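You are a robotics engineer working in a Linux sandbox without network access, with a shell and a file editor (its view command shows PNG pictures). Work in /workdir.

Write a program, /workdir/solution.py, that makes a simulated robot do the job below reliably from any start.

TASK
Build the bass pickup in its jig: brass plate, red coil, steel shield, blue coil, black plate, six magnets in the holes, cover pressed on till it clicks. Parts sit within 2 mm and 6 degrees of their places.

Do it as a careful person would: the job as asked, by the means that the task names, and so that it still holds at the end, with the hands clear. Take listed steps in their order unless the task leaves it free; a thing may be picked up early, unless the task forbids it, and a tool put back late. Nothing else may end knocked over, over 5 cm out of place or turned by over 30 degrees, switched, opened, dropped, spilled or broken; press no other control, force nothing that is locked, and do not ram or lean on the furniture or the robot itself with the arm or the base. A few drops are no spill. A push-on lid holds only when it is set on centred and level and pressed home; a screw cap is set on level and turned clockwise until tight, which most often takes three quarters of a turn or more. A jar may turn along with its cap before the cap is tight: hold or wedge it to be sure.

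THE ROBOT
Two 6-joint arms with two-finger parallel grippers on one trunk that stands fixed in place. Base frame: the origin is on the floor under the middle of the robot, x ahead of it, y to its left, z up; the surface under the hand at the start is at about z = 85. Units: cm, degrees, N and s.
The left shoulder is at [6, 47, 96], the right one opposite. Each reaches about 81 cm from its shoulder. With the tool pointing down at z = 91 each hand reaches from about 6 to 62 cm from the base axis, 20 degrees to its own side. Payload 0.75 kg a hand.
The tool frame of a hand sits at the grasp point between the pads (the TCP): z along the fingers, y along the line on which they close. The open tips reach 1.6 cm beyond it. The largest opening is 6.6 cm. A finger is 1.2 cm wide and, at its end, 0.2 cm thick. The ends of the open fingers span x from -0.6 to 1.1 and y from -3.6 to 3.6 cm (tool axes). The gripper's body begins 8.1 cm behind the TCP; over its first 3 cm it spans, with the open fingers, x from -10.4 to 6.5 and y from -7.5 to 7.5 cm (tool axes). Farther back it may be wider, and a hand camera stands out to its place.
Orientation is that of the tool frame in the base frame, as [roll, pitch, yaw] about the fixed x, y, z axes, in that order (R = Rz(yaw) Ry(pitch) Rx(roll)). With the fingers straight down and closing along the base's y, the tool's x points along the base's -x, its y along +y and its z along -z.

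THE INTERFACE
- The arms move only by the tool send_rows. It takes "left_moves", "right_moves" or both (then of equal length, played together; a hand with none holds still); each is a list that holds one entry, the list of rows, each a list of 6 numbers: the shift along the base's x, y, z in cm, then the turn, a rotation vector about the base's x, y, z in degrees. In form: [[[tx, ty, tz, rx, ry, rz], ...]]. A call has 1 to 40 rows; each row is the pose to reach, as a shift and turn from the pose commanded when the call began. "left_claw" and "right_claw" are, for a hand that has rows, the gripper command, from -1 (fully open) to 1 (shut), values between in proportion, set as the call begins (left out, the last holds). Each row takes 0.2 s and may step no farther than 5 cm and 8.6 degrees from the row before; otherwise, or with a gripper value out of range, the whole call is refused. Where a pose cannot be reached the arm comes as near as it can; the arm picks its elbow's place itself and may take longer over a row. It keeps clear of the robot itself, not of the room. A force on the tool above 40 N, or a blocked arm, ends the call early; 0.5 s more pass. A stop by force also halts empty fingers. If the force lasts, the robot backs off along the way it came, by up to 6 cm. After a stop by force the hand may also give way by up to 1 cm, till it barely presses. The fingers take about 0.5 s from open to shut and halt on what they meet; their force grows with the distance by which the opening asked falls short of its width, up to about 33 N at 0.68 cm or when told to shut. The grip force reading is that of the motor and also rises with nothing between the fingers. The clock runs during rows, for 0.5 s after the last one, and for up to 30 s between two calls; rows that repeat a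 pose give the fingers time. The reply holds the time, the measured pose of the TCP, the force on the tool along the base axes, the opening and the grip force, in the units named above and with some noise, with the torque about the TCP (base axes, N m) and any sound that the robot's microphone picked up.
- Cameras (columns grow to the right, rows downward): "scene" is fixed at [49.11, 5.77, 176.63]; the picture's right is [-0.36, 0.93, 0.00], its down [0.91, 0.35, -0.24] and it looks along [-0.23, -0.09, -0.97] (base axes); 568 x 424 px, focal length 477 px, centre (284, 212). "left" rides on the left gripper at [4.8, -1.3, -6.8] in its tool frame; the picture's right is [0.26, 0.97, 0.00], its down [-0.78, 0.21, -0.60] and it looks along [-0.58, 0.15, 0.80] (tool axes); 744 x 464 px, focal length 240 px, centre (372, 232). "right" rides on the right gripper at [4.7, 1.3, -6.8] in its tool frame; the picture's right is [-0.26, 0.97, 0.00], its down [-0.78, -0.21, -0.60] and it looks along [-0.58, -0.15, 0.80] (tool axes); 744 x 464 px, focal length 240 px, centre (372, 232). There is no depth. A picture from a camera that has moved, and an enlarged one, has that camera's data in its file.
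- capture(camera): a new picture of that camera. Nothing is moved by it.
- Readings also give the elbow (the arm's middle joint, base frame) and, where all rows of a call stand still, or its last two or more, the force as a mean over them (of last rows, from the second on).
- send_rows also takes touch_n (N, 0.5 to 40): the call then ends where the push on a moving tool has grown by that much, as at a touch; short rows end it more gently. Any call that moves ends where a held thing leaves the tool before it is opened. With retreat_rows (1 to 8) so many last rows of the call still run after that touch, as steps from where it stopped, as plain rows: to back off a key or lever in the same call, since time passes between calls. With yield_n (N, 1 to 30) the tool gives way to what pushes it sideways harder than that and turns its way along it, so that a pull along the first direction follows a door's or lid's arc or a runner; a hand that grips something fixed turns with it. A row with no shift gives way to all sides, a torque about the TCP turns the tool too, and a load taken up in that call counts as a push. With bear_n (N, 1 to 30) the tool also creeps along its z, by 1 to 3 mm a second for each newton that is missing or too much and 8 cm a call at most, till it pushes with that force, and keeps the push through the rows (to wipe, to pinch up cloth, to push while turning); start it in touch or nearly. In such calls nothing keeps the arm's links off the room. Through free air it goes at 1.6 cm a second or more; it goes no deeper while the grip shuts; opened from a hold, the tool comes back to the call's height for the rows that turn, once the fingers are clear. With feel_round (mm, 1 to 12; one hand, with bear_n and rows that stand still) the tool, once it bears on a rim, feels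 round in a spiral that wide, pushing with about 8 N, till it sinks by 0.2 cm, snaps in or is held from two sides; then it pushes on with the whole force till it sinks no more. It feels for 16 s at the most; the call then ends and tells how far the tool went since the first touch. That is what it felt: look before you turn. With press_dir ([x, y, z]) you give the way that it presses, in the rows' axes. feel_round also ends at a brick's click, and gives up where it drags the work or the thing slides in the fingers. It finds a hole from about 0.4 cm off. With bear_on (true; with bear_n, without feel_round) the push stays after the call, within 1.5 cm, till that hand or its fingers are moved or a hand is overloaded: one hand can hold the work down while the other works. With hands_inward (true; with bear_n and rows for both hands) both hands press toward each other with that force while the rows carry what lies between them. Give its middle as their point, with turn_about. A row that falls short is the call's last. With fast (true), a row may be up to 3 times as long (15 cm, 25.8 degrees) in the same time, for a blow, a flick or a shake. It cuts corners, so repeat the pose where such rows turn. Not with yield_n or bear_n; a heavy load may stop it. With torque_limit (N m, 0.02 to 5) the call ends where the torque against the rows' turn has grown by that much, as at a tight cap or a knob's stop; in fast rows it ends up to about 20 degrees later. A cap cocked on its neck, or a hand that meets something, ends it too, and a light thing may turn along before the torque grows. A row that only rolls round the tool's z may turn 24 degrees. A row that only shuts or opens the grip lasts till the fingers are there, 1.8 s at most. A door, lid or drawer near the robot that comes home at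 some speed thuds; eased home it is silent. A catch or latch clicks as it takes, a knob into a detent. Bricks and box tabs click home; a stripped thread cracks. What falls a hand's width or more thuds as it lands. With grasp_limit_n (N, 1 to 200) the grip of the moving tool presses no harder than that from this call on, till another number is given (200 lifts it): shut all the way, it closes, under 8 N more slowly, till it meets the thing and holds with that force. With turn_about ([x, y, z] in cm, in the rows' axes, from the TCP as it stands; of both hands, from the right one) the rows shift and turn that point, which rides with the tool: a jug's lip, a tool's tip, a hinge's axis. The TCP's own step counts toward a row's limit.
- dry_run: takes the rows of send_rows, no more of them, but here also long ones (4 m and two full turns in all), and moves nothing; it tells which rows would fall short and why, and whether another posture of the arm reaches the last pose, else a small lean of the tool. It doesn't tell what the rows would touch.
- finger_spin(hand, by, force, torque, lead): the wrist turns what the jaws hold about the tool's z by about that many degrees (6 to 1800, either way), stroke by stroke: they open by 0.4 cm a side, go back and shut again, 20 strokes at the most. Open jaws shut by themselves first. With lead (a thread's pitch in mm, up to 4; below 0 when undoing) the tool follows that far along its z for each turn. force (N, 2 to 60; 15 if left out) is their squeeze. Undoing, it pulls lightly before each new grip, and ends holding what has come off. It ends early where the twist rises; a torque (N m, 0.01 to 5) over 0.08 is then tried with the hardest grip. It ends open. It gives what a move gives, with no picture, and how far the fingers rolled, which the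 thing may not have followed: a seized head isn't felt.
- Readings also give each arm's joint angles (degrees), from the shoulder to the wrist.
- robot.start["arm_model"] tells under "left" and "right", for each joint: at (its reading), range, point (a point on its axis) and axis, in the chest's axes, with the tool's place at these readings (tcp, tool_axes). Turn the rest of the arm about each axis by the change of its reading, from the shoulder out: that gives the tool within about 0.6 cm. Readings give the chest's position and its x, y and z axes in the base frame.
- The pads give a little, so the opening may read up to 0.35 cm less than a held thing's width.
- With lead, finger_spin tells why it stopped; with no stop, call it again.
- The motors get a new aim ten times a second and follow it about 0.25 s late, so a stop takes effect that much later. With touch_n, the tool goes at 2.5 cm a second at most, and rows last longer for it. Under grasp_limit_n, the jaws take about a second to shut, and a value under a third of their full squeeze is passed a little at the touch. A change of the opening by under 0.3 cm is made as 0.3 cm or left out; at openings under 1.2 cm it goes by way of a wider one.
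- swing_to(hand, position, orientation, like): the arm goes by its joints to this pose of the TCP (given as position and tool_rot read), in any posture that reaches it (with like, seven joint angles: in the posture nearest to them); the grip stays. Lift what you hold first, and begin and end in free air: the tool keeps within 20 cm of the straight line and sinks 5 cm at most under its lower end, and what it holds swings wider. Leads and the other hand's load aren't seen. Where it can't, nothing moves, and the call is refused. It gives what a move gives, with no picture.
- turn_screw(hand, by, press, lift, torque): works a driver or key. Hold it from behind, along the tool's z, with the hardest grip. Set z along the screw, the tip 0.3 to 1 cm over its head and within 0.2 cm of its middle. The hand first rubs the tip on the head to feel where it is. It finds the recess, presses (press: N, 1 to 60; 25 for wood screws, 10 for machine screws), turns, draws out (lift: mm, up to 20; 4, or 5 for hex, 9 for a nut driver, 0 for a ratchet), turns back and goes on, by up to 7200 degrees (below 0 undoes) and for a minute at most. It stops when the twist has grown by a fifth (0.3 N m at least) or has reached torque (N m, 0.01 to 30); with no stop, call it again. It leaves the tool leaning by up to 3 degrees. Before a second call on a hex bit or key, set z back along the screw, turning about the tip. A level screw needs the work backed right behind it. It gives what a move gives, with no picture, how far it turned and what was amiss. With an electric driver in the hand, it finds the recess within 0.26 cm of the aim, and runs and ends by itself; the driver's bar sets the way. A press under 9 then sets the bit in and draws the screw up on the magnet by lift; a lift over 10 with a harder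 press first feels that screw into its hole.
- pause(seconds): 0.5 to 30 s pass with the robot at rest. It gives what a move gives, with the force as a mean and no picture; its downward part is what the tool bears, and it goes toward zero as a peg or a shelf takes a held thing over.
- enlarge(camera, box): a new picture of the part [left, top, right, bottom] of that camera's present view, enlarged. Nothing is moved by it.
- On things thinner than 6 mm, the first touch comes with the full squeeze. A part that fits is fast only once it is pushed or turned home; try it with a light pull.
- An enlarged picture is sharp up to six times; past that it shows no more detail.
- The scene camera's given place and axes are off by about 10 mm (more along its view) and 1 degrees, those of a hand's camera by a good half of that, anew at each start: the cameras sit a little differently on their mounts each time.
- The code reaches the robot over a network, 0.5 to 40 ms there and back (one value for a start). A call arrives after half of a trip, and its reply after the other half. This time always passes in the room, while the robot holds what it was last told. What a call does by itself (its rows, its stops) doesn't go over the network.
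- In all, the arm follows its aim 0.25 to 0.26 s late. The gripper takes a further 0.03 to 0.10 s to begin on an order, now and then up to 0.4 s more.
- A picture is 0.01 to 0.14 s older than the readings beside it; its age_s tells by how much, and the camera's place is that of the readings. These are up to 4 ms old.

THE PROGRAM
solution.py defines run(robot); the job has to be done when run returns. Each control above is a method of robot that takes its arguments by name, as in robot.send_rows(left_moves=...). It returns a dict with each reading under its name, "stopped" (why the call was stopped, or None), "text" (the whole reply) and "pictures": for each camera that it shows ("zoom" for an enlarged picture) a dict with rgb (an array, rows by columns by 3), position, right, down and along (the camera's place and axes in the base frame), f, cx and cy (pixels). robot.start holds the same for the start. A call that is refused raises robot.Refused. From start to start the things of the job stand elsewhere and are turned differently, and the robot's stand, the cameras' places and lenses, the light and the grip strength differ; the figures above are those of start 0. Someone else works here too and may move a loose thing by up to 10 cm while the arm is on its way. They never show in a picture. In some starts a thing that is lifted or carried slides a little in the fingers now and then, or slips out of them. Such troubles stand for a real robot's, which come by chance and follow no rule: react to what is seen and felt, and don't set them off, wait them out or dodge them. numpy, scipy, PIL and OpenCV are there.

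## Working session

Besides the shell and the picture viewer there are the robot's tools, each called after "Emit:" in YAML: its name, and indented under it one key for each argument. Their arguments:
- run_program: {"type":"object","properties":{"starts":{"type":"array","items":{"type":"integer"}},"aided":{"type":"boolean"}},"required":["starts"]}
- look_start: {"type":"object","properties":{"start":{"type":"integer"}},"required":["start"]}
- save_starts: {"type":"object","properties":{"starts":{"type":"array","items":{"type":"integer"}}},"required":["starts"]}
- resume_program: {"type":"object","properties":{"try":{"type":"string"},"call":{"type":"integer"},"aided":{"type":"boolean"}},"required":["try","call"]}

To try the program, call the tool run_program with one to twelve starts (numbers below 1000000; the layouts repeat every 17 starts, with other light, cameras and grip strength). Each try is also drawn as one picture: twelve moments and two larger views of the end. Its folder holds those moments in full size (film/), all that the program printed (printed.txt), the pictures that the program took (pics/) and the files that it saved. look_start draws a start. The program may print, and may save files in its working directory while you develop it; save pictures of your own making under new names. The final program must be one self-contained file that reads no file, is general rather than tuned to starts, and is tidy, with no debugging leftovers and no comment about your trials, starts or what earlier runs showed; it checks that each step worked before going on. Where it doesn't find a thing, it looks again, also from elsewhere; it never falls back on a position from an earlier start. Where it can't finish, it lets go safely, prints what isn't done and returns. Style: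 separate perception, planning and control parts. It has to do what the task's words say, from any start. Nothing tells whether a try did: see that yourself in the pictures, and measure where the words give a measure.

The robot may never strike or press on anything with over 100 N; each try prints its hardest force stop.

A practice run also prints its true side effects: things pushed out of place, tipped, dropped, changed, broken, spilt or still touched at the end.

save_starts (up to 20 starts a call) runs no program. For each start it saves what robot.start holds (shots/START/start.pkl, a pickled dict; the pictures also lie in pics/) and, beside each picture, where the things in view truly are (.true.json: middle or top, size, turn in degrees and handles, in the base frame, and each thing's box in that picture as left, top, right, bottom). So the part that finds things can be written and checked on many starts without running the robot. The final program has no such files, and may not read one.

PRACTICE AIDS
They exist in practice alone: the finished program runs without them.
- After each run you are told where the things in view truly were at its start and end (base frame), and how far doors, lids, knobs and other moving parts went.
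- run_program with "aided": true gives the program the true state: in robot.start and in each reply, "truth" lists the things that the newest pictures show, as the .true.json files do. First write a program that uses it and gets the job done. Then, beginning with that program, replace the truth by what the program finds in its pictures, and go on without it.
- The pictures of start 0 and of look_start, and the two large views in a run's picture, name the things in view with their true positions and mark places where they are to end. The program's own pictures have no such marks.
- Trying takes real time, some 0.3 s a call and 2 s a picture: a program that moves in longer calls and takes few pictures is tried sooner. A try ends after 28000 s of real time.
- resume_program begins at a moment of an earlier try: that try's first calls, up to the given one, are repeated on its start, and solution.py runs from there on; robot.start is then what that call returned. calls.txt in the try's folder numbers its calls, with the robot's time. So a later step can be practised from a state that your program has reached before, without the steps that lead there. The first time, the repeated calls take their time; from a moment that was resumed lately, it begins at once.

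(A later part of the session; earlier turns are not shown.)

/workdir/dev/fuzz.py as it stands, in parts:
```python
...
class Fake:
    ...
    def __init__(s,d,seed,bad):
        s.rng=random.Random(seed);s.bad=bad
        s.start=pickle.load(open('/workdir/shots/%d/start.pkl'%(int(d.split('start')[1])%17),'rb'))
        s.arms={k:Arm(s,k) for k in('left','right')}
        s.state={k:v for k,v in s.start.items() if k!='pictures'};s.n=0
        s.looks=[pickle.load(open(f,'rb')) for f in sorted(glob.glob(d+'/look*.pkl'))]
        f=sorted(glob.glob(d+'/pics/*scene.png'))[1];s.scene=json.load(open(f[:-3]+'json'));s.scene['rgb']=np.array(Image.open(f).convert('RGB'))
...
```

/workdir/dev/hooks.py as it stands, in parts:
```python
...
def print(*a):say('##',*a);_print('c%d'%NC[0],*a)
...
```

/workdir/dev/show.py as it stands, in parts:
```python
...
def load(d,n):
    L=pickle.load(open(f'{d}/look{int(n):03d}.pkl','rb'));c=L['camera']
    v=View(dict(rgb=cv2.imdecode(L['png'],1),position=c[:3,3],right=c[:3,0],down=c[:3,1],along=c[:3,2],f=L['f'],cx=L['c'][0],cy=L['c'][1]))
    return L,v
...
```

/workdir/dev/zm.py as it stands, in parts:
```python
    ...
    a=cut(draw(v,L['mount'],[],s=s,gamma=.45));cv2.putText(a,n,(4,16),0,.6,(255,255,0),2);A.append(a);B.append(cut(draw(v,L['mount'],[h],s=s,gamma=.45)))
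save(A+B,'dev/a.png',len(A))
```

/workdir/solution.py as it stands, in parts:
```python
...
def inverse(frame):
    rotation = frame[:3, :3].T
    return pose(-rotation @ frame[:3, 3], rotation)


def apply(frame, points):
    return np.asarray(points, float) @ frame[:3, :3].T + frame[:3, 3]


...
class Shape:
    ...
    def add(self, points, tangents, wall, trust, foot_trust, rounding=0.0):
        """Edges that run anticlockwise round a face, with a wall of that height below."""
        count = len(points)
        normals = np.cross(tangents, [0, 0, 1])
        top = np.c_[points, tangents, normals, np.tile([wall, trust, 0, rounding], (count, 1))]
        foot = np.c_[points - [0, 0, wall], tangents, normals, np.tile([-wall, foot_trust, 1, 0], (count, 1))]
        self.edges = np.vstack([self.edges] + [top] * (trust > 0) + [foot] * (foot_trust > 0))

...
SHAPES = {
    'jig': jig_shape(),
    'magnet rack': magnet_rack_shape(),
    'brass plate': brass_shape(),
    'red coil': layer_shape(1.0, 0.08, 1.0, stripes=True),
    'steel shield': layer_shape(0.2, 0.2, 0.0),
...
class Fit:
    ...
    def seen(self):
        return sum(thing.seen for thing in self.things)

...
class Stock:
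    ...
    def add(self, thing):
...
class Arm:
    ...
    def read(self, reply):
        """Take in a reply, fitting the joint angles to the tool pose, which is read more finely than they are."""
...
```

Emit:
run_program:
  starts: [148,149,150,151,152,153,154,155,156,157,158,159]
  aided: false

```text
start 148: the program ran to its end; ended at 499 s after 381 calls; force stops 0; side effects: none; picture: runs/032_start148/film.png
truly, at the start (base frame, cm): brass plate middle [42.1, 8.4, 87.7], turned -1.0 degrees; red coil middle [41.9, -4.4, 86.8], turned -1.0 degrees; steel shield middle [41.8, -10.6, 86.4], turned -1.0 degrees; blue coil middle [42.1, 14.8, 86.8], turned -1.0 degrees; black plate middle [42.0, 1.8, 86.4], turned -1.0 degrees; pole magnet middle [25.3, -7.0, 86.9], turned -88.0 degrees; pole magnet middle [25.4, -11.0, 86.9], turned -88.0 degrees; pole magnet middle [25.6, -15.0, 86.9], turned -88.0 degrees; pole magnet middle [29.1, -6.9, 86.9], turned -88.0 degrees; pole magnet middle [29.2, -10.9, 86.9], turned -88.0 degrees; pole magnet middle [29.4, -14.9, 86.9], turned -88.0 degrees; pickup cover middle [42.2, 21.4, 87.6], turned -1.0 degrees; magnet rack middle [27.3, -10.9, 85.7], turned -88.0 degrees; pickup parts rack middle [42.0, 5.2, 85.6], turned -91.0 degrees; sanding block middle [58.0, 4.0, 86.5], turned -10.0 degrees; felt buffing block middle [58.0, -8.0, 86.5], turned -78.0 degrees
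truly, at the end (base frame, cm): brass plate middle [29.6, 9.0, 87.8], turned -90.0 degrees; black plate middle [29.6, 9.0, 89.2], turned -90.0 degrees; pole magnet middle [29.6, 11.5, 88.3], turned -72.0 degrees; pole magnet middle [29.6, 8.1, 88.3], turned -89.0 degrees; pole magnet middle [29.6, 4.7, 88.3], turned -79.0 degrees; pole magnet middle [29.6, 13.2, 88.3], turned -73.0 degrees; pole magnet middle [29.6, 9.8, 88.3], turned -74.0 degrees; pole magnet middle [29.6, 6.4, 88.3], turned -70.0 degrees; pickup cover middle [29.6, 9.0, 88.3], turned -90.0 degrees; magnet rack middle [27.2, -11.0, 85.7], turned -88.0 degrees; pickup parts rack middle [42.0, 5.2, 85.6], turned -91.0 degrees
The pickup is built.

start 149: the program ran to its end; ended at 544 s after 426 calls; force stops 0; side effects: none; picture: runs/032_start149/film.png
truly, at the start (base frame, cm): brass plate middle [48.3, 1.6, 87.7], turned 0.0 degrees; red coil middle [48.2, -11.2, 86.8], turned 0.0 degrees; steel shield middle [48.2, -17.4, 86.4], turned 0.0 degrees; blue coil middle [48.3, 8.0, 86.8], turned 0.0 degrees; black plate middle [48.3, -5.0, 86.4], turned 0.0 degrees; pole magnet middle [33.1, -18.0, 86.9], turned -104.0 degrees; pole magnet middle [32.1, -21.9, 86.9], turned -104.0 degrees; pole magnet middle [31.1, -25.8, 86.9], turned -104.0 degrees; pole magnet middle [36.8, -19.0, 86.9], turned -104.0 degrees; pole magnet middle [35.8, -22.8, 86.9], turned -104.0 degrees; pole magnet middle [34.8, -26.7, 86.9], turned -104.0 degrees; pickup cover middle [48.3, 14.6, 87.6], turned 0.0 degrees; magnet rack middle [33.9, -22.4, 85.7], turned -104.0 degrees; pickup parts rack middle [48.3, -1.6, 85.6], turned -90.0 degrees; sanding block middle [63.0, -6.0,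 86.5], turned -10.0 degrees; felt buffing block middle [63.0, -18.0, 86.5], turned -78.0 degrees
truly, at the end (base frame, cm): brass plate middle [34.6, -1.0, 87.8], turned -90.0 degrees; black plate middle [34.6, -0.9, 89.2], turned 90.0 degrees; pole magnet middle [34.6, 3.3, 88.3], turned -96.0 degrees; pole magnet middle [34.7, -0.1, 88.3], turned -63.0 degrees; pole magnet middle [34.6, -3.5, 88.3], turned -83.0 degrees; pole magnet middle [34.7, 1.6, 88.3], turned -86.0 degrees; pole magnet middle [34.6, -1.8, 88.3], turned -78.0 degrees; pole magnet middle [34.6, -5.2, 88.3], turned -81.0 degrees; pickup cover middle [34.6, -1.0, 88.3], turned -90.0 degrees; magnet rack middle [33.6, -22.8, 85.7], turned -104.0 degrees
The pickup is built.

start 150: the program ran to its end; ended at 570 s after 457 calls; force stops 0; side effects: none; picture: runs/032_start150/film.png
truly, at the start (base frame, cm): brass plate middle [53.2, 5.2, 87.7], turned 0.0 degrees; red coil middle [53.2, -7.6, 86.8], turned 0.0 degrees; steel shield middle [53.2, -13.8, 86.4], turned 0.0 degrees; blue coil middle [53.2, 11.6, 86.8], turned 0.0 degrees; black plate middle [53.2, -1.4, 86.4], turned 0.0 degrees; pole magnet middle [37.4, -11.5, 86.9], turned -101.0 degrees; pole magnet middle [36.6, -15.5, 86.9], turned -101.0 degrees; pole magnet middle [35.8, -19.4, 86.9], turned -101.0 degrees; pole magnet middle [41.1, -12.3, 86.9], turned -101.0 degrees; pole magnet middle [40.4, -16.2, 86.9], turned -101.0 degrees; pole magnet middle [39.6, -20.1, 86.9], turned -101.0 degrees; pickup cover middle [53.2, 18.2, 87.6], turned 0.0 degrees; magnet rack middle [38.5, -15.8, 85.7], turned -101.0 degrees; pickup parts rack middle [53.2, 2.0, 85.6], turned -90.0 degrees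; felt buffing block middle [68.0, -13.0, 86.5], turned -78.0 degrees; wax tin lid middle [70.0, -23.0, 87.9], turned -90.0 degrees
truly, at the end (base frame, cm): brass plate middle [39.6, 4.0, 87.8], turned -90.0 degrees; black plate middle [39.6, 3.9, 89.2], turned 90.0 degrees; pole magnet middle [39.6, 8.2, 88.3], turned -94.0 degrees; pole magnet middle [39.6, 4.8, 88.3], turned -86.0 degrees; pole magnet middle [39.6, 1.4, 88.3], turned -85.0 degrees; pole magnet middle [39.6, 6.5, 88.3], turned -85.0 degrees; pole magnet middle [39.6, 3.1, 88.3], turned -84.0 degrees; pole magnet middle [39.6, -0.3, 88.3], turned -85.0 degrees; pickup cover middle [39.6, 4.0, 88.3], turned -90.0 degrees; magnet rack middle [38.1, -16.1, 85.7], turned -101.0 degrees
The pickup is built.

start 151: the program ran to its end; ended at 514 s after 391 calls; force stops 0; side effects: none; picture: runs/032_start151/film.png
truly, at the start (base frame, cm): brass plate middle [42.3, 12.4, 87.7], turned 1.0 degrees; red coil middle [42.6, -0.4, 86.8], turned 1.0 degrees; steel shield middle [42.8, -6.6, 86.4], turned 1.0 degrees; blue coil middle [42.1, 18.8, 86.8], turned 1.0 degrees; black plate middle [42.5, 5.8, 86.4], turned 1.0 degrees; pole magnet middle [26.1, -5.7, 86.9], turned -94.0 degrees; pole magnet middle [25.9, -9.7, 86.9], turned -94.0 degrees; pole magnet middle [25.6, -13.7, 86.9], turned -94.0 degrees; pole magnet middle [29.9, -6.0, 86.9], turned -94.0 degrees; pole magnet middle [29.7, -10.0, 86.9], turned -94.0 degrees; pole magnet middle [29.4, -14.0, 86.9], turned -94.0 degrees; pickup cover middle [42.0, 25.4, 87.6], turned 1.0 degrees; magnet rack middle [27.8, -9.9, 85.7], turned -94.0 degrees; pickup parts rack middle [42.4, 9.2, 85.6], turned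 -89.0 degrees; sanding block middle [58.0, 4.0, 86.5], turned -10.0 degrees; felt buffing block middle [58.0, -8.0, 86.5], turned -78.0 degrees
truly, at the end (base frame, cm): brass plate middle [29.6, 9.0, 87.8], turned -90.0 degrees; black plate middle [29.6, 9.0, 89.2], turned -90.0 degrees; pole magnet middle [29.6, 13.2, 88.3], turned -76.0 degrees; pole magnet middle [29.6, 9.8, 88.3], turned -80.0 degrees; pole magnet middle [29.6, 6.4, 88.3], turned -89.0 degrees; pole magnet middle [29.6, 11.5, 88.3], turned -84.0 degrees; pole magnet middle [29.6, 8.1, 88.3], turned -90.0 degrees; pole magnet middle [29.6, 4.7, 88.3], turned -83.0 degrees; pickup cover middle [29.6, 9.0, 88.3], turned -90.0 degrees; magnet rack middle [27.7, -10.0, 85.7], turned -94.0 degrees; pickup parts rack middle [42.4, 9.2, 85.6], turned -88.0 degrees
The pickup is built.

start 152: the program ran to its end; ended at 533 s after 413 calls; force stops 0; side effects: none; picture: runs/032_start152/film.png
truly, at the start (base frame, cm): brass plate middle [47.9, 2.8, 87.7], turned 2.0 degrees; red coil middle [48.3, -10.0, 86.8], turned 2.0 degrees; steel shield middle [48.5, -16.2, 86.4], turned 2.0 degrees; blue coil middle [47.7, 9.2, 86.8], turned 2.0 degrees; black plate middle [48.1, -3.8, 86.4], turned 2.0 degrees; pole magnet middle [32.5, -11.4, 86.9], turned -89.0 degrees; pole magnet middle [32.6, -15.4, 86.9], turned -89.0 degrees; pole magnet middle [32.7, -19.4, 86.9], turned -89.0 degrees; pole magnet middle [36.3, -11.3, 86.9], turned -89.0 degrees; pole magnet middle [36.4, -15.3, 86.9], turned -89.0 degrees; pole magnet middle [36.5, -19.3, 86.9], turned -89.0 degrees; pickup cover middle [47.5, 15.8, 87.6], turned 2.0 degrees; magnet rack middle [34.5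, -15.3, 85.7], turned -89.0 degrees; pickup parts rack middle [48.0, -0.4, 85.6], turned -88.0 degrees; felt buffing block middle [63.0, -13.0, 86.5], turned -78.0 degrees; sanding block middle [63.0, -1.0, 86.5], turned -10.0 degrees
truly, at the end (base frame, cm): brass plate middle [34.6, 4.0, 87.8], turned -90.0 degrees; black plate middle [34.6, 4.0, 89.2], turned 90.0 degrees; pole magnet middle [34.6, 6.5, 88.3], turned -70.0 degrees; pole magnet middle [34.7, 3.1, 88.3], turned -79.0 degrees; pole magnet middle [34.6, -0.3, 88.3], turned -85.0 degrees; pole magnet middle [34.6, 8.2, 88.3], turned -75.0 degrees; pole magnet middle [34.7, 4.8, 88.3], turned -68.0 degrees; pole magnet middle [34.6, 1.4, 88.3], turned -80.0 degrees; pickup cover middle [34.6, 4.0, 88.3], turned -90.0 degrees; magnet rack middle [34.4, -15.4, 85.7], turned -88.0 degrees
The pickup is built.

start 153: the program ran to its end; ended at 588 s after 467 calls; force stops 0; side effects: none; picture: runs/032_start153/film.png
truly, at the start (base frame, cm): brass plate middle [48.1, 5.5, 87.7], turned 1.0 degrees; red coil middle [48.2, -7.3, 86.8], turned 1.0 degrees; steel shield middle [48.3, -13.5, 86.4], turned 1.0 degrees; blue coil middle [48.1, 11.9, 86.8], turned 1.0 degrees; black plate middle [48.2, -1.1, 86.4], turned 1.0 degrees; pole magnet middle [33.2, -12.6, 86.9], turned -90.0 degrees; pole magnet middle [33.2, -16.6, 86.9], turned -90.0 degrees; pole magnet middle [33.2, -20.6, 86.9], turned -90.0 degrees; pole magnet middle [37.0, -12.6, 86.9], turned -90.0 degrees; pole magnet middle [37.0, -16.6, 86.9], turned -90.0 degrees; pole magnet middle [37.0, -20.6, 86.9], turned -90.0 degrees; pickup cover middle [48.0, 18.5, 87.6], turned 1.0 degrees; magnet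 rack middle [35.1, -16.6, 85.7], turned -90.0 degrees; pickup parts rack middle [48.1, 2.3, 85.6], turned -89.0 degrees; felt buffing block middle [63.0, -13.0, 86.5], turned -78.0 degrees; wax tin lid middle [65.0, -23.0, 87.9], turned -90.0 degrees
truly, at the end (base frame, cm): brass plate middle [34.6, 4.0, 87.8], turned -90.0 degrees; black plate middle [34.6, 4.0, 89.2], turned 90.0 degrees; pole magnet middle [34.6, 8.2, 88.3], turned -77.0 degrees; pole magnet middle [34.6, 3.1, 88.3], turned -81.0 degrees; pole magnet middle [34.6, -0.3, 88.3], turned -69.0 degrees; pole magnet middle [34.6, 6.5, 88.3], turned -74.0 degrees; pole magnet middle [34.7, 4.8, 88.3], turned -79.0 degrees; pole magnet middle [34.7, 1.4, 88.3], turned -70.0 degrees; pickup cover middle [34.6, 4.0, 88.3], turned -90.0 degrees; magnet rack middle [34.9, -16.9, 85.7], turned -89.0 degrees
The pickup is built.

start 154: the program ran to its end; ended at 546 s after 403 calls; force stops 0; side effects: none; picture: runs/032_start154/film.png
truly, at the start (base frame, cm): brass plate middle [47.8, 1.3, 87.7], turned -2.0 degrees; red coil middle [47.4, -11.5, 86.8], turned -2.0 degrees; steel shield middle [47.2, -17.7, 86.4], turned -2.0 degrees; blue coil middle [48.1, 7.7, 86.8], turned -2.0 degrees; black plate middle [47.6, -5.3, 86.4], turned -2.0 degrees; pole magnet middle [31.3, -19.0, 86.9], turned -80.0 degrees; pole magnet middle [31.9, -23.0, 86.9], turned -80.0 degrees; pole magnet middle [32.6, -26.9, 86.9], turned -80.0 degrees; pole magnet middle [35.0, -18.4, 86.9], turned -80.0 degrees; pole magnet middle [35.7, -22.3, 86.9], turned -80.0 degrees; pole magnet middle [36.3, -26.3, 86.9], turned -80.0 degrees; pickup cover middle [48.3, 14.3, 87.6], turned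 -2.0 degrees; magnet rack middle [33.8, -22.6, 85.7], turned -80.0 degrees; pickup parts rack middle [47.7, -1.9, 85.6], turned -92.0 degrees; felt buffing block middle [63.0, -23.0, 86.5], turned -78.0 degrees; wax tin lid middle [65.0, -33.0, 87.9], turned -90.0 degrees
truly, at the end (base frame, cm): brass plate middle [34.6, -6.0, 87.8], turned -90.0 degrees; black plate middle [34.6, -5.9, 89.2], turned 90.0 degrees; pole magnet middle [34.7, -3.4, 88.3], turned -73.0 degrees; pole magnet middle [34.7, -6.8, 88.3], turned -68.0 degrees; pole magnet middle [34.6, -10.2, 88.3], turned -69.0 degrees; pole magnet middle [34.7, -1.7, 88.3], turned -66.0 degrees; pole magnet middle [34.6, -5.1, 88.3], turned -69.0 degrees; pole magnet middle [34.7, -8.5, 88.3], turned -55.0 degrees; pickup cover middle [34.6, -6.0, 88.3], turned -90.0 degrees; magnet rack middle [33.5, -22.9, 85.7], turned -80.0 degrees; wax tin lid middle [65.0, -33.0, 87.9], turned -90.0 degrees; wax tin middle [65.0, -33.0, 86.4], turned -90.0 degrees; felt buffing block middle [63.0, -23.0, 86.5], turned -78.0 degrees
The pickup is built.

start 155: the program ran to its end; ended at 508 s after 390 calls; force stops 0; side effects: none; picture: runs/032_start155/film.png
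truly, at the start (base frame, cm): brass plate middle [41.7, 6.0, 87.7], turned 0.0 degrees; red coil middle [41.7, -6.8, 86.8], turned 0.0 degrees; steel shield middle [41.8, -13.0, 86.4], turned 0.0 degrees; blue coil middle [41.6, 12.4, 86.8], turned 0.0 degrees; black plate middle [41.7, -0.6, 86.4], turned 0.0 degrees; pole magnet middle [26.6, -9.2, 86.9], turned -93.0 degrees; pole magnet middle [26.4, -13.2, 86.9], turned -93.0 degrees; pole magnet middle [26.2, -17.2, 86.9], turned -93.0 degrees; pole magnet middle [30.4, -9.4, 86.9], turned -93.0 degrees; pole magnet middle [30.2, -13.4, 86.9], turned -93.0 degrees; pole magnet middle [30.0, -17.4, 86.9], turned -93.0 degrees; pickup cover middle [41.6, 19.0, 87.6], turned 0.0 degrees; magnet rack middle [28.3, -13.3, 85.7], turned -93.0 degrees; pickup parts rack middle [41.7, 2.8, 85.6], turned -90.0 degrees; felt buffing block middle [58.0, -13.0, 86.5], turned -78.0 degrees; wax tin lid middle [60.0, -23.0, 87.9], turned -90.0 degrees
truly, at the end (base frame, cm): brass plate middle [29.6, 4.0, 87.8], turned -90.0 degrees; black plate middle [29.6, 4.0, 89.2], turned 90.0 degrees; pole magnet middle [29.6, 8.2, 88.3], turned -90.0 degrees; pole magnet middle [29.6, 4.8, 88.3], turned -87.0 degrees; pole magnet middle [29.6, 1.4, 88.3], turned -85.0 degrees; pole magnet middle [29.6, 6.5, 88.3], turned -85.0 degrees; pole magnet middle [29.6, 3.1, 88.3], turned -83.0 degrees; pole magnet middle [29.6, -0.3, 88.3], turned -72.0 degrees; pickup cover middle [29.6, 4.0, 88.3], turned -90.0 degrees; magnet rack middle [28.1, -13.7, 85.7], turned -93.0 degrees; wax tin lid middle [60.0, -23.0, 87.9], turned -90.0 degrees; wax tin middle [60.0, -23.0, 86.4], turned -90.0 degrees
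The pickup is built.

start 156: the program ran to its end; ended at 568 s after 434 calls; force stops 0; side effects: none; picture: runs/032_start156/film.png
truly, at the start (base frame, cm): brass plate middle [47.4, 5.8, 87.7], turned 1.0 degrees; red coil middle [47.6, -7.0, 86.8], turned 1.0 degrees; steel shield middle [47.6, -13.2, 86.4], turned 1.0 degrees; blue coil middle [47.4, 12.2, 86.8], turned 1.0 degrees; black plate middle [47.5, -0.8, 86.4], turned 1.0 degrees; pole magnet middle [32.2, -9.9, 86.9], turned -81.0 degrees; pole magnet middle [32.8, -13.8, 86.9], turned -81.0 degrees; pole magnet middle [33.4, -17.8, 86.9], turned -81.0 degrees; pole magnet middle [36.0, -9.3, 86.9], turned -81.0 degrees; pole magnet middle [36.6, -13.3, 86.9], turned -81.0 degrees; pole magnet middle [37.2, -17.2, 86.9], turned -81.0 degrees; pickup cover middle [47.3, 18.8, 87.6], turned 1.0 degrees; magnet rack middle [34.7, -13.6, 85.7], turned -81.0 degrees; pickup parts rack middle [47.5, 2.6, 85.6], turned -89.0 degrees; sanding block middle [63.0, 4.0, 86.5], turned -10.0 degrees; felt buffing block middle [63.0, -8.0, 86.5], turned -78.0 degrees
truly, at the end (base frame, cm): brass plate middle [34.6, 9.0, 87.8], turned -90.0 degrees; black plate middle [34.6, 9.0, 89.2], turned 90.0 degrees; pole magnet middle [34.6, 11.5, 88.3], turned -62.0 degrees; pole magnet middle [34.6, 8.1, 88.3], turned -68.0 degrees; pole magnet middle [34.6, 4.7, 88.3], turned -73.0 degrees; pole magnet middle [34.6, 13.2, 88.3], turned -70.0 degrees; pole magnet middle [34.6, 9.8, 88.3], turned -67.0 degrees; pole magnet middle [34.6, 6.4, 88.3], turned -65.0 degrees; pickup cover middle [34.6, 9.0, 88.3], turned -90.0 degrees; magnet rack middle [34.5, -13.7, 85.7], turned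 -82.0 degrees
The pickup is built.

start 157: the program ran to its end; ended at 603 s after 446 calls; force stops 0; side effects: none; picture: runs/032_start157/film.png
truly, at the start (base frame, cm): brass plate middle [47.5, 6.2, 87.7], turned -2.0 degrees; red coil middle [47.0, -6.6, 86.8], turned -2.0 degrees; steel shield middle [46.8, -12.7, 86.4], turned -2.0 degrees; blue coil middle [47.7, 12.6, 86.8], turned -2.0 degrees; black plate middle [47.2, -0.4, 86.4], turned -2.0 degrees; pole magnet middle [31.4, -19.5, 86.9], turned -94.0 degrees; pole magnet middle [31.2, -23.5, 86.9], turned -94.0 degrees; pole magnet middle [30.9, -27.5, 86.9], turned -94.0 degrees; pole magnet middle [35.2, -19.7, 86.9], turned -94.0 degrees; pole magnet middle [35.0, -23.7, 86.9], turned -94.0 degrees; pole magnet middle [34.7, -27.7, 86.9], turned -94.0 degrees; pickup cover middle [48.0, 19.2, 87.6], turned -2.0 degrees; magnet rack middle [33.1, -23.6, 85.7], turned -94.0 degrees; pickup parts rack middle [47.4, 3.0, 85.6], turned -92.0 degrees; felt buffing block middle [63.0, -18.0, 86.5], turned -78.0 degrees; sanding block middle [63.0, -6.0, 86.5], turned -10.0 degrees
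truly, at the end (base frame, cm): brass plate middle [34.6, -1.0, 87.8], turned -90.0 degrees; black plate middle [34.6, -0.9, 89.2], turned -90.0 degrees; pole magnet middle [34.6, 3.3, 88.3], turned -73.0 degrees; pole magnet middle [34.6, -0.1, 88.3], turned -77.0 degrees; pole magnet middle [34.6, -3.5, 88.3], turned -76.0 degrees; pole magnet middle [34.6, 1.6, 88.3], turned -77.0 degrees; pole magnet middle [34.6, -1.8, 88.3], turned -73.0 degrees; pole magnet middle [34.6, -5.2, 88.3], turned -75.0 degrees; pickup cover middle [34.6, -1.0, 88.3], turned -90.0 degrees; magnet rack middle [33.0, -23.6, 85.7], turned -93.0 degrees; wax tin lid middle [65.0, -28.0, 87.9], turned -90.0 degrees
Trying again, as the left hand was stopped: stopped in row 6 (left hand): the held thing left the tool; the commanded pose is now the measured one.
The pickup is built.

start 158: the program ran to its end; ended at 540 s after 413 calls; force stops 0; side effects: none; picture: runs/032_start158/film.png
truly, at the start (base frame, cm): brass plate middle [42.4, 1.9, 87.7], turned -1.0 degrees; red coil middle [42.2, -10.9, 86.8], turned -1.0 degrees; steel shield middle [42.1, -17.1, 86.4], turned -1.0 degrees; blue coil middle [42.5, 8.3, 86.8], turned -1.0 degrees; black plate middle [42.3, -4.7, 86.4], turned -1.0 degrees; pole magnet middle [28.1, -16.1, 86.9], turned -105.0 degrees; pole magnet middle [27.1, -19.9, 86.9], turned -105.0 degrees; pole magnet middle [26.0, -23.8, 86.9], turned -105.0 degrees; pole magnet middle [31.8, -17.0, 86.9], turned -105.0 degrees; pole magnet middle [30.7, -20.9, 86.9], turned -105.0 degrees; pole magnet middle [29.7, -24.8, 86.9], turned -105.0 degrees; pickup cover middle [42.6, 14.9, 87.6], turned -1.0 degrees; magnet rack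 middle [28.9, -20.4, 85.7], turned -105.0 degrees; pickup parts rack middle [42.3, -1.3, 85.6], turned -91.0 degrees; felt buffing block middle [58.0, -18.0, 86.5], turned -78.0 degrees; sanding block middle [58.0, -6.0, 86.5], turned -10.0 degrees
truly, at the end (base frame, cm): brass plate middle [29.6, -1.0, 87.8], turned -90.0 degrees; black plate middle [29.6, -0.9, 89.2], turned 90.0 degrees; pole magnet middle [29.6, 3.3, 88.3], turned -97.0 degrees; pole magnet middle [29.6, -0.1, 88.3], turned -97.0 degrees; pole magnet middle [29.6, -3.5, 88.3], turned -96.0 degrees; pole magnet middle [29.6, 1.6, 88.3], turned -87.0 degrees; pole magnet middle [29.6, -1.8, 88.3], turned -82.0 degrees; pole magnet middle [29.6, -5.2, 88.3], turned -87.0 degrees; pickup cover middle [29.6, -1.0, 88.3], turned -90.0 degrees; magnet rack middle [28.7, -20.8, 85.7], turned -106.0 degrees; wax tin lid middle [60.0, -28.0, 87.9], turned -90.0 degrees; wax tin middle [60.0, -28.0, 86.4], turned -90.0 degrees
The pickup is built.

start 159: the program ran to its end; ended at 533 s after 417 calls; force stops 0; side effects: none; picture: runs/032_start159/film.png
truly, at the start (base frame, cm): brass plate middle [47.4, 0.6, 87.7], turned -1.0 degrees; red coil middle [47.1, -12.2, 86.8], turned -1.0 degrees; steel shield middle [47.0, -18.4, 86.4], turned -1.0 degrees; blue coil middle [47.5, 7.0, 86.8], turned -1.0 degrees; black plate middle [47.2, -6.0, 86.4], turned -1.0 degrees; pole magnet middle [33.1, -14.3, 86.9], turned -97.0 degrees; pole magnet middle [32.6, -18.2, 86.9], turned -97.0 degrees; pole magnet middle [32.1, -22.2, 86.9], turned -97.0 degrees; pole magnet middle [36.9, -14.7, 86.9], turned -97.0 degrees; pole magnet middle [36.4, -18.7, 86.9],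 turned -97.0 degrees; pole magnet middle [35.9, -22.7, 86.9], turned -97.0 degrees; pickup cover middle [47.6, 13.6, 87.6], turned -1.0 degrees; magnet rack middle [34.5, -18.5, 85.7], turned -97.0 degrees; pickup parts rack middle [47.3, -2.6, 85.6], turned -91.0 degrees; felt buffing block middle [63.0, -18.0, 86.5], turned -78.0 degrees; sanding block middle [63.0, -6.0, 86.5], turned -10.0 degrees
truly, at the end (base frame, cm): brass plate middle [34.6, -1.0, 87.8], turned -90.0 degrees; black plate middle [34.6, -1.0, 89.2], turned 90.0 degrees; pole magnet middle [34.6, 3.3, 88.3], turned -82.0 degrees; pole magnet middle [34.6, -0.1, 88.3], turned -82.0 degrees; pole magnet middle [34.6, -3.5, 88.3], turned -80.0 degrees; pole magnet middle [34.6, 1.6, 88.3], turned -80.0 degrees; pole magnet middle [34.6, -1.8, 88.3], turned -82.0 degrees; pole magnet middle [34.6, -5.2, 88.3], turned -80.0 degrees; pickup cover middle [34.6, -1.0, 88.3], turned -90.0 degrees; magnet rack middle [34.1, -18.9, 85.7], turned -96.0 degrees; wax tin lid middle [65.0, -28.0, 87.9], turned -90.0 degrees
The pickup is built.
```

```bash
cd /workdir; cp solution.py dev/final_032.py; ls runs/032_start157; for d in runs/032_*; do echo $d $(grep -ciE 'snap|click' $d/calls.txt) $(grep -ciE 'thud|crack' $d/calls.txt); done; head -5 runs/032_start157/calls.txt | cut -c1-250; grep -niE 'left the tool|snap|click' runs/032_start157/calls.txt | cut -c1-300
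```

```text
calls.txt
film
film.png
pics
printed.txt
solution.py
runs/032_start148 0 0
runs/032_start149 0 0
runs/032_start150 0 0
runs/032_start151 0 0
runs/032_start152 0 0
runs/032_start153 0 0
runs/032_start154 0 0
runs/032_start155 0 0
runs/032_start156 0 0
runs/032_start157 0 0
runs/032_start158 0 0
runs/032_start159 0 0
1 2.3 s send_rows
2 2.3 s capture
3 3.9 s send_rows
4 3.9 s capture
5 5.7 s send_rows
```

View /workdir/runs/032_start157/film.png

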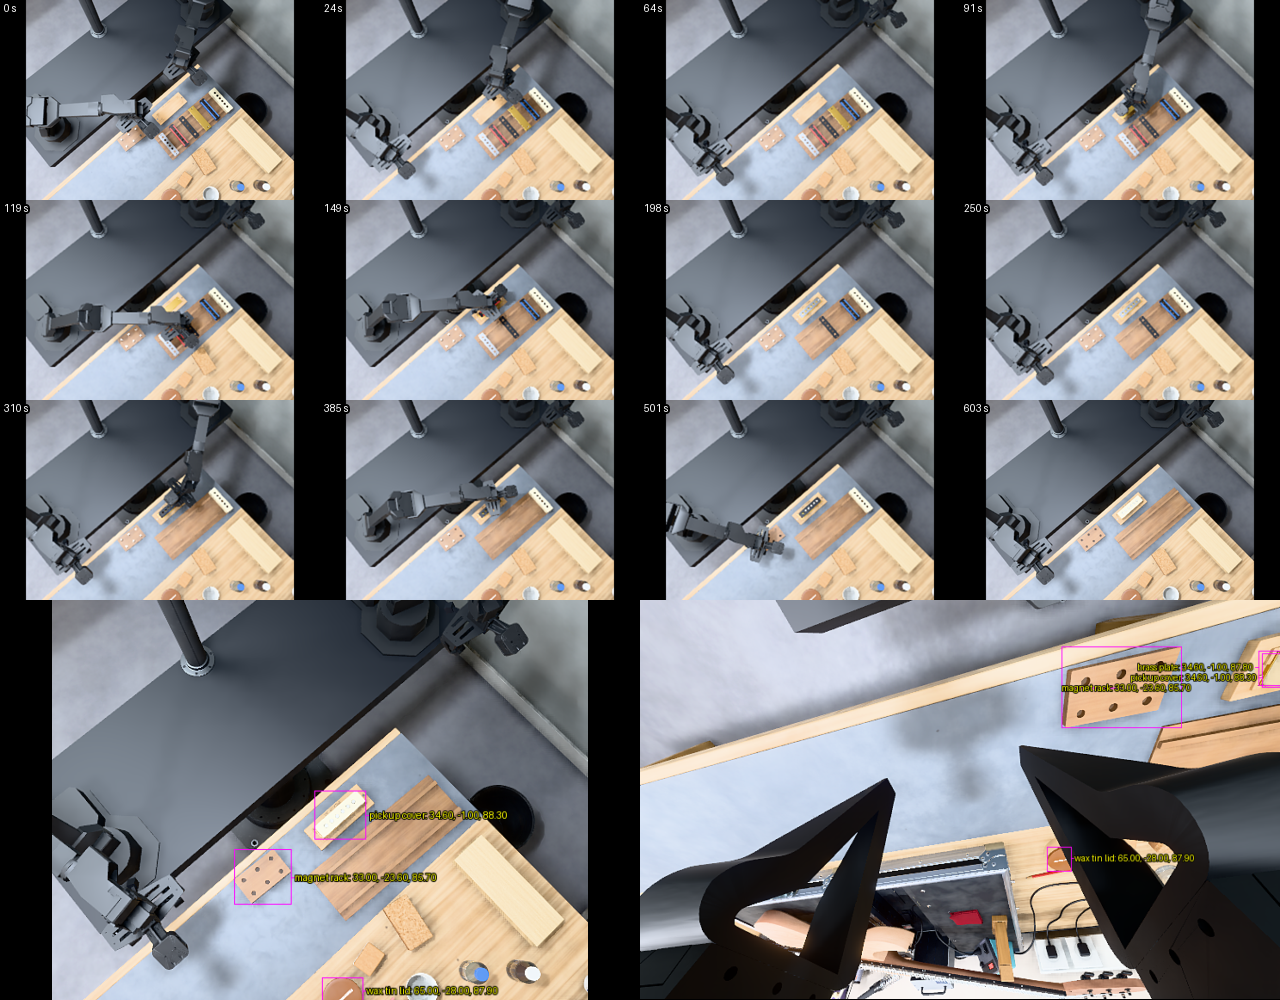

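```bash
cd /workdir && python - <<'E'
import pickle,glob,cv2,numpy as np,json
exec(open('solution.py').read())
# rectified top views of each part while it lies on the rack, from the take's hover pictures
d='runs/031_start145';out=[];seen=set()
for f in sorted(glob.glob(d+'/look*.pkl')):
    L=pickle.load(open(f,'rb'))
    if not L['focus']:continue
    n,fr=L['post'][L['focus'][0]]
    if n in seen or n=='magnet' or fr[0,3]<40:continue
    seen.add(n)
    rgb=cv2.imdecode(L['png'],1);cam=L['tool']@L['mount']
    h=SHAPES[n].blocks[0][1][2]
    X,Y=np.meshgrid(np.arange(-7.5,7.5,1/50),np.arange(-2.2,2.2,1/50))
    P=apply(inverse(cam)@fr,np.dstack([X,-Y,0*X+h]));px=(L['c']+L['f']*P[...,:2]/P[...,2:]-.5).astype(np.float32)
    im=cv2.remap(rgb,px[...,0],px[...,1],cv2.INTER_CUBIC);cv2.putText(im,n,(5,16),0,.55,(0,255,0),1);out.append(im)
cv2.imwrite('dev/a.png',np.hstack([np.vstack(out[:3]),np.vstack(out[3:6])])[:,:,::-1])
T=json.load(open('shots/0/pics/000_scene.true.json'))
print([k for k in T]);
for t in T['things'][:4]:print(t)
for k in T:
    if k!='things':print(k,str(T[k])[:1200])
E
```

```text
['time_s', 'things']
{'name': 'brass plate', 'centre': [48.1, 5.5, 87.7], 'size': [13.2, 3.4, 2.9], 'yaw': 1.0, 'tilt': 0, 'foot_top_z': [86.3, 89.2], 'box': [270, 282, 312, 358]}
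{'name': 'red coil', 'centre': [48.2, -7.3, 86.8], 'size': [12.2, 2.7, 1.0], 'yaw': 1.0, 'tilt': 0, 'foot_top_z': [86.3, 87.3], 'box': [207, 261, 245, 328]}
{'name': 'steel shield', 'centre': [48.3, -13.5, 86.4], 'size': [12.2, 2.7, 0.2], 'yaw': 1.0, 'tilt': 0, 'foot_top_z': [86.3, 86.5], 'box': [176, 250, 214, 316]}
{'name': 'blue coil', 'centre': [48.1, 11.9, 86.8], 'size': [12.2, 2.7, 1.0], 'yaw': 1.0, 'tilt': 0, 'foot_top_z': [86.3, 87.3], 'box': [307, 298, 343, 368]}
time_s 0.0
```

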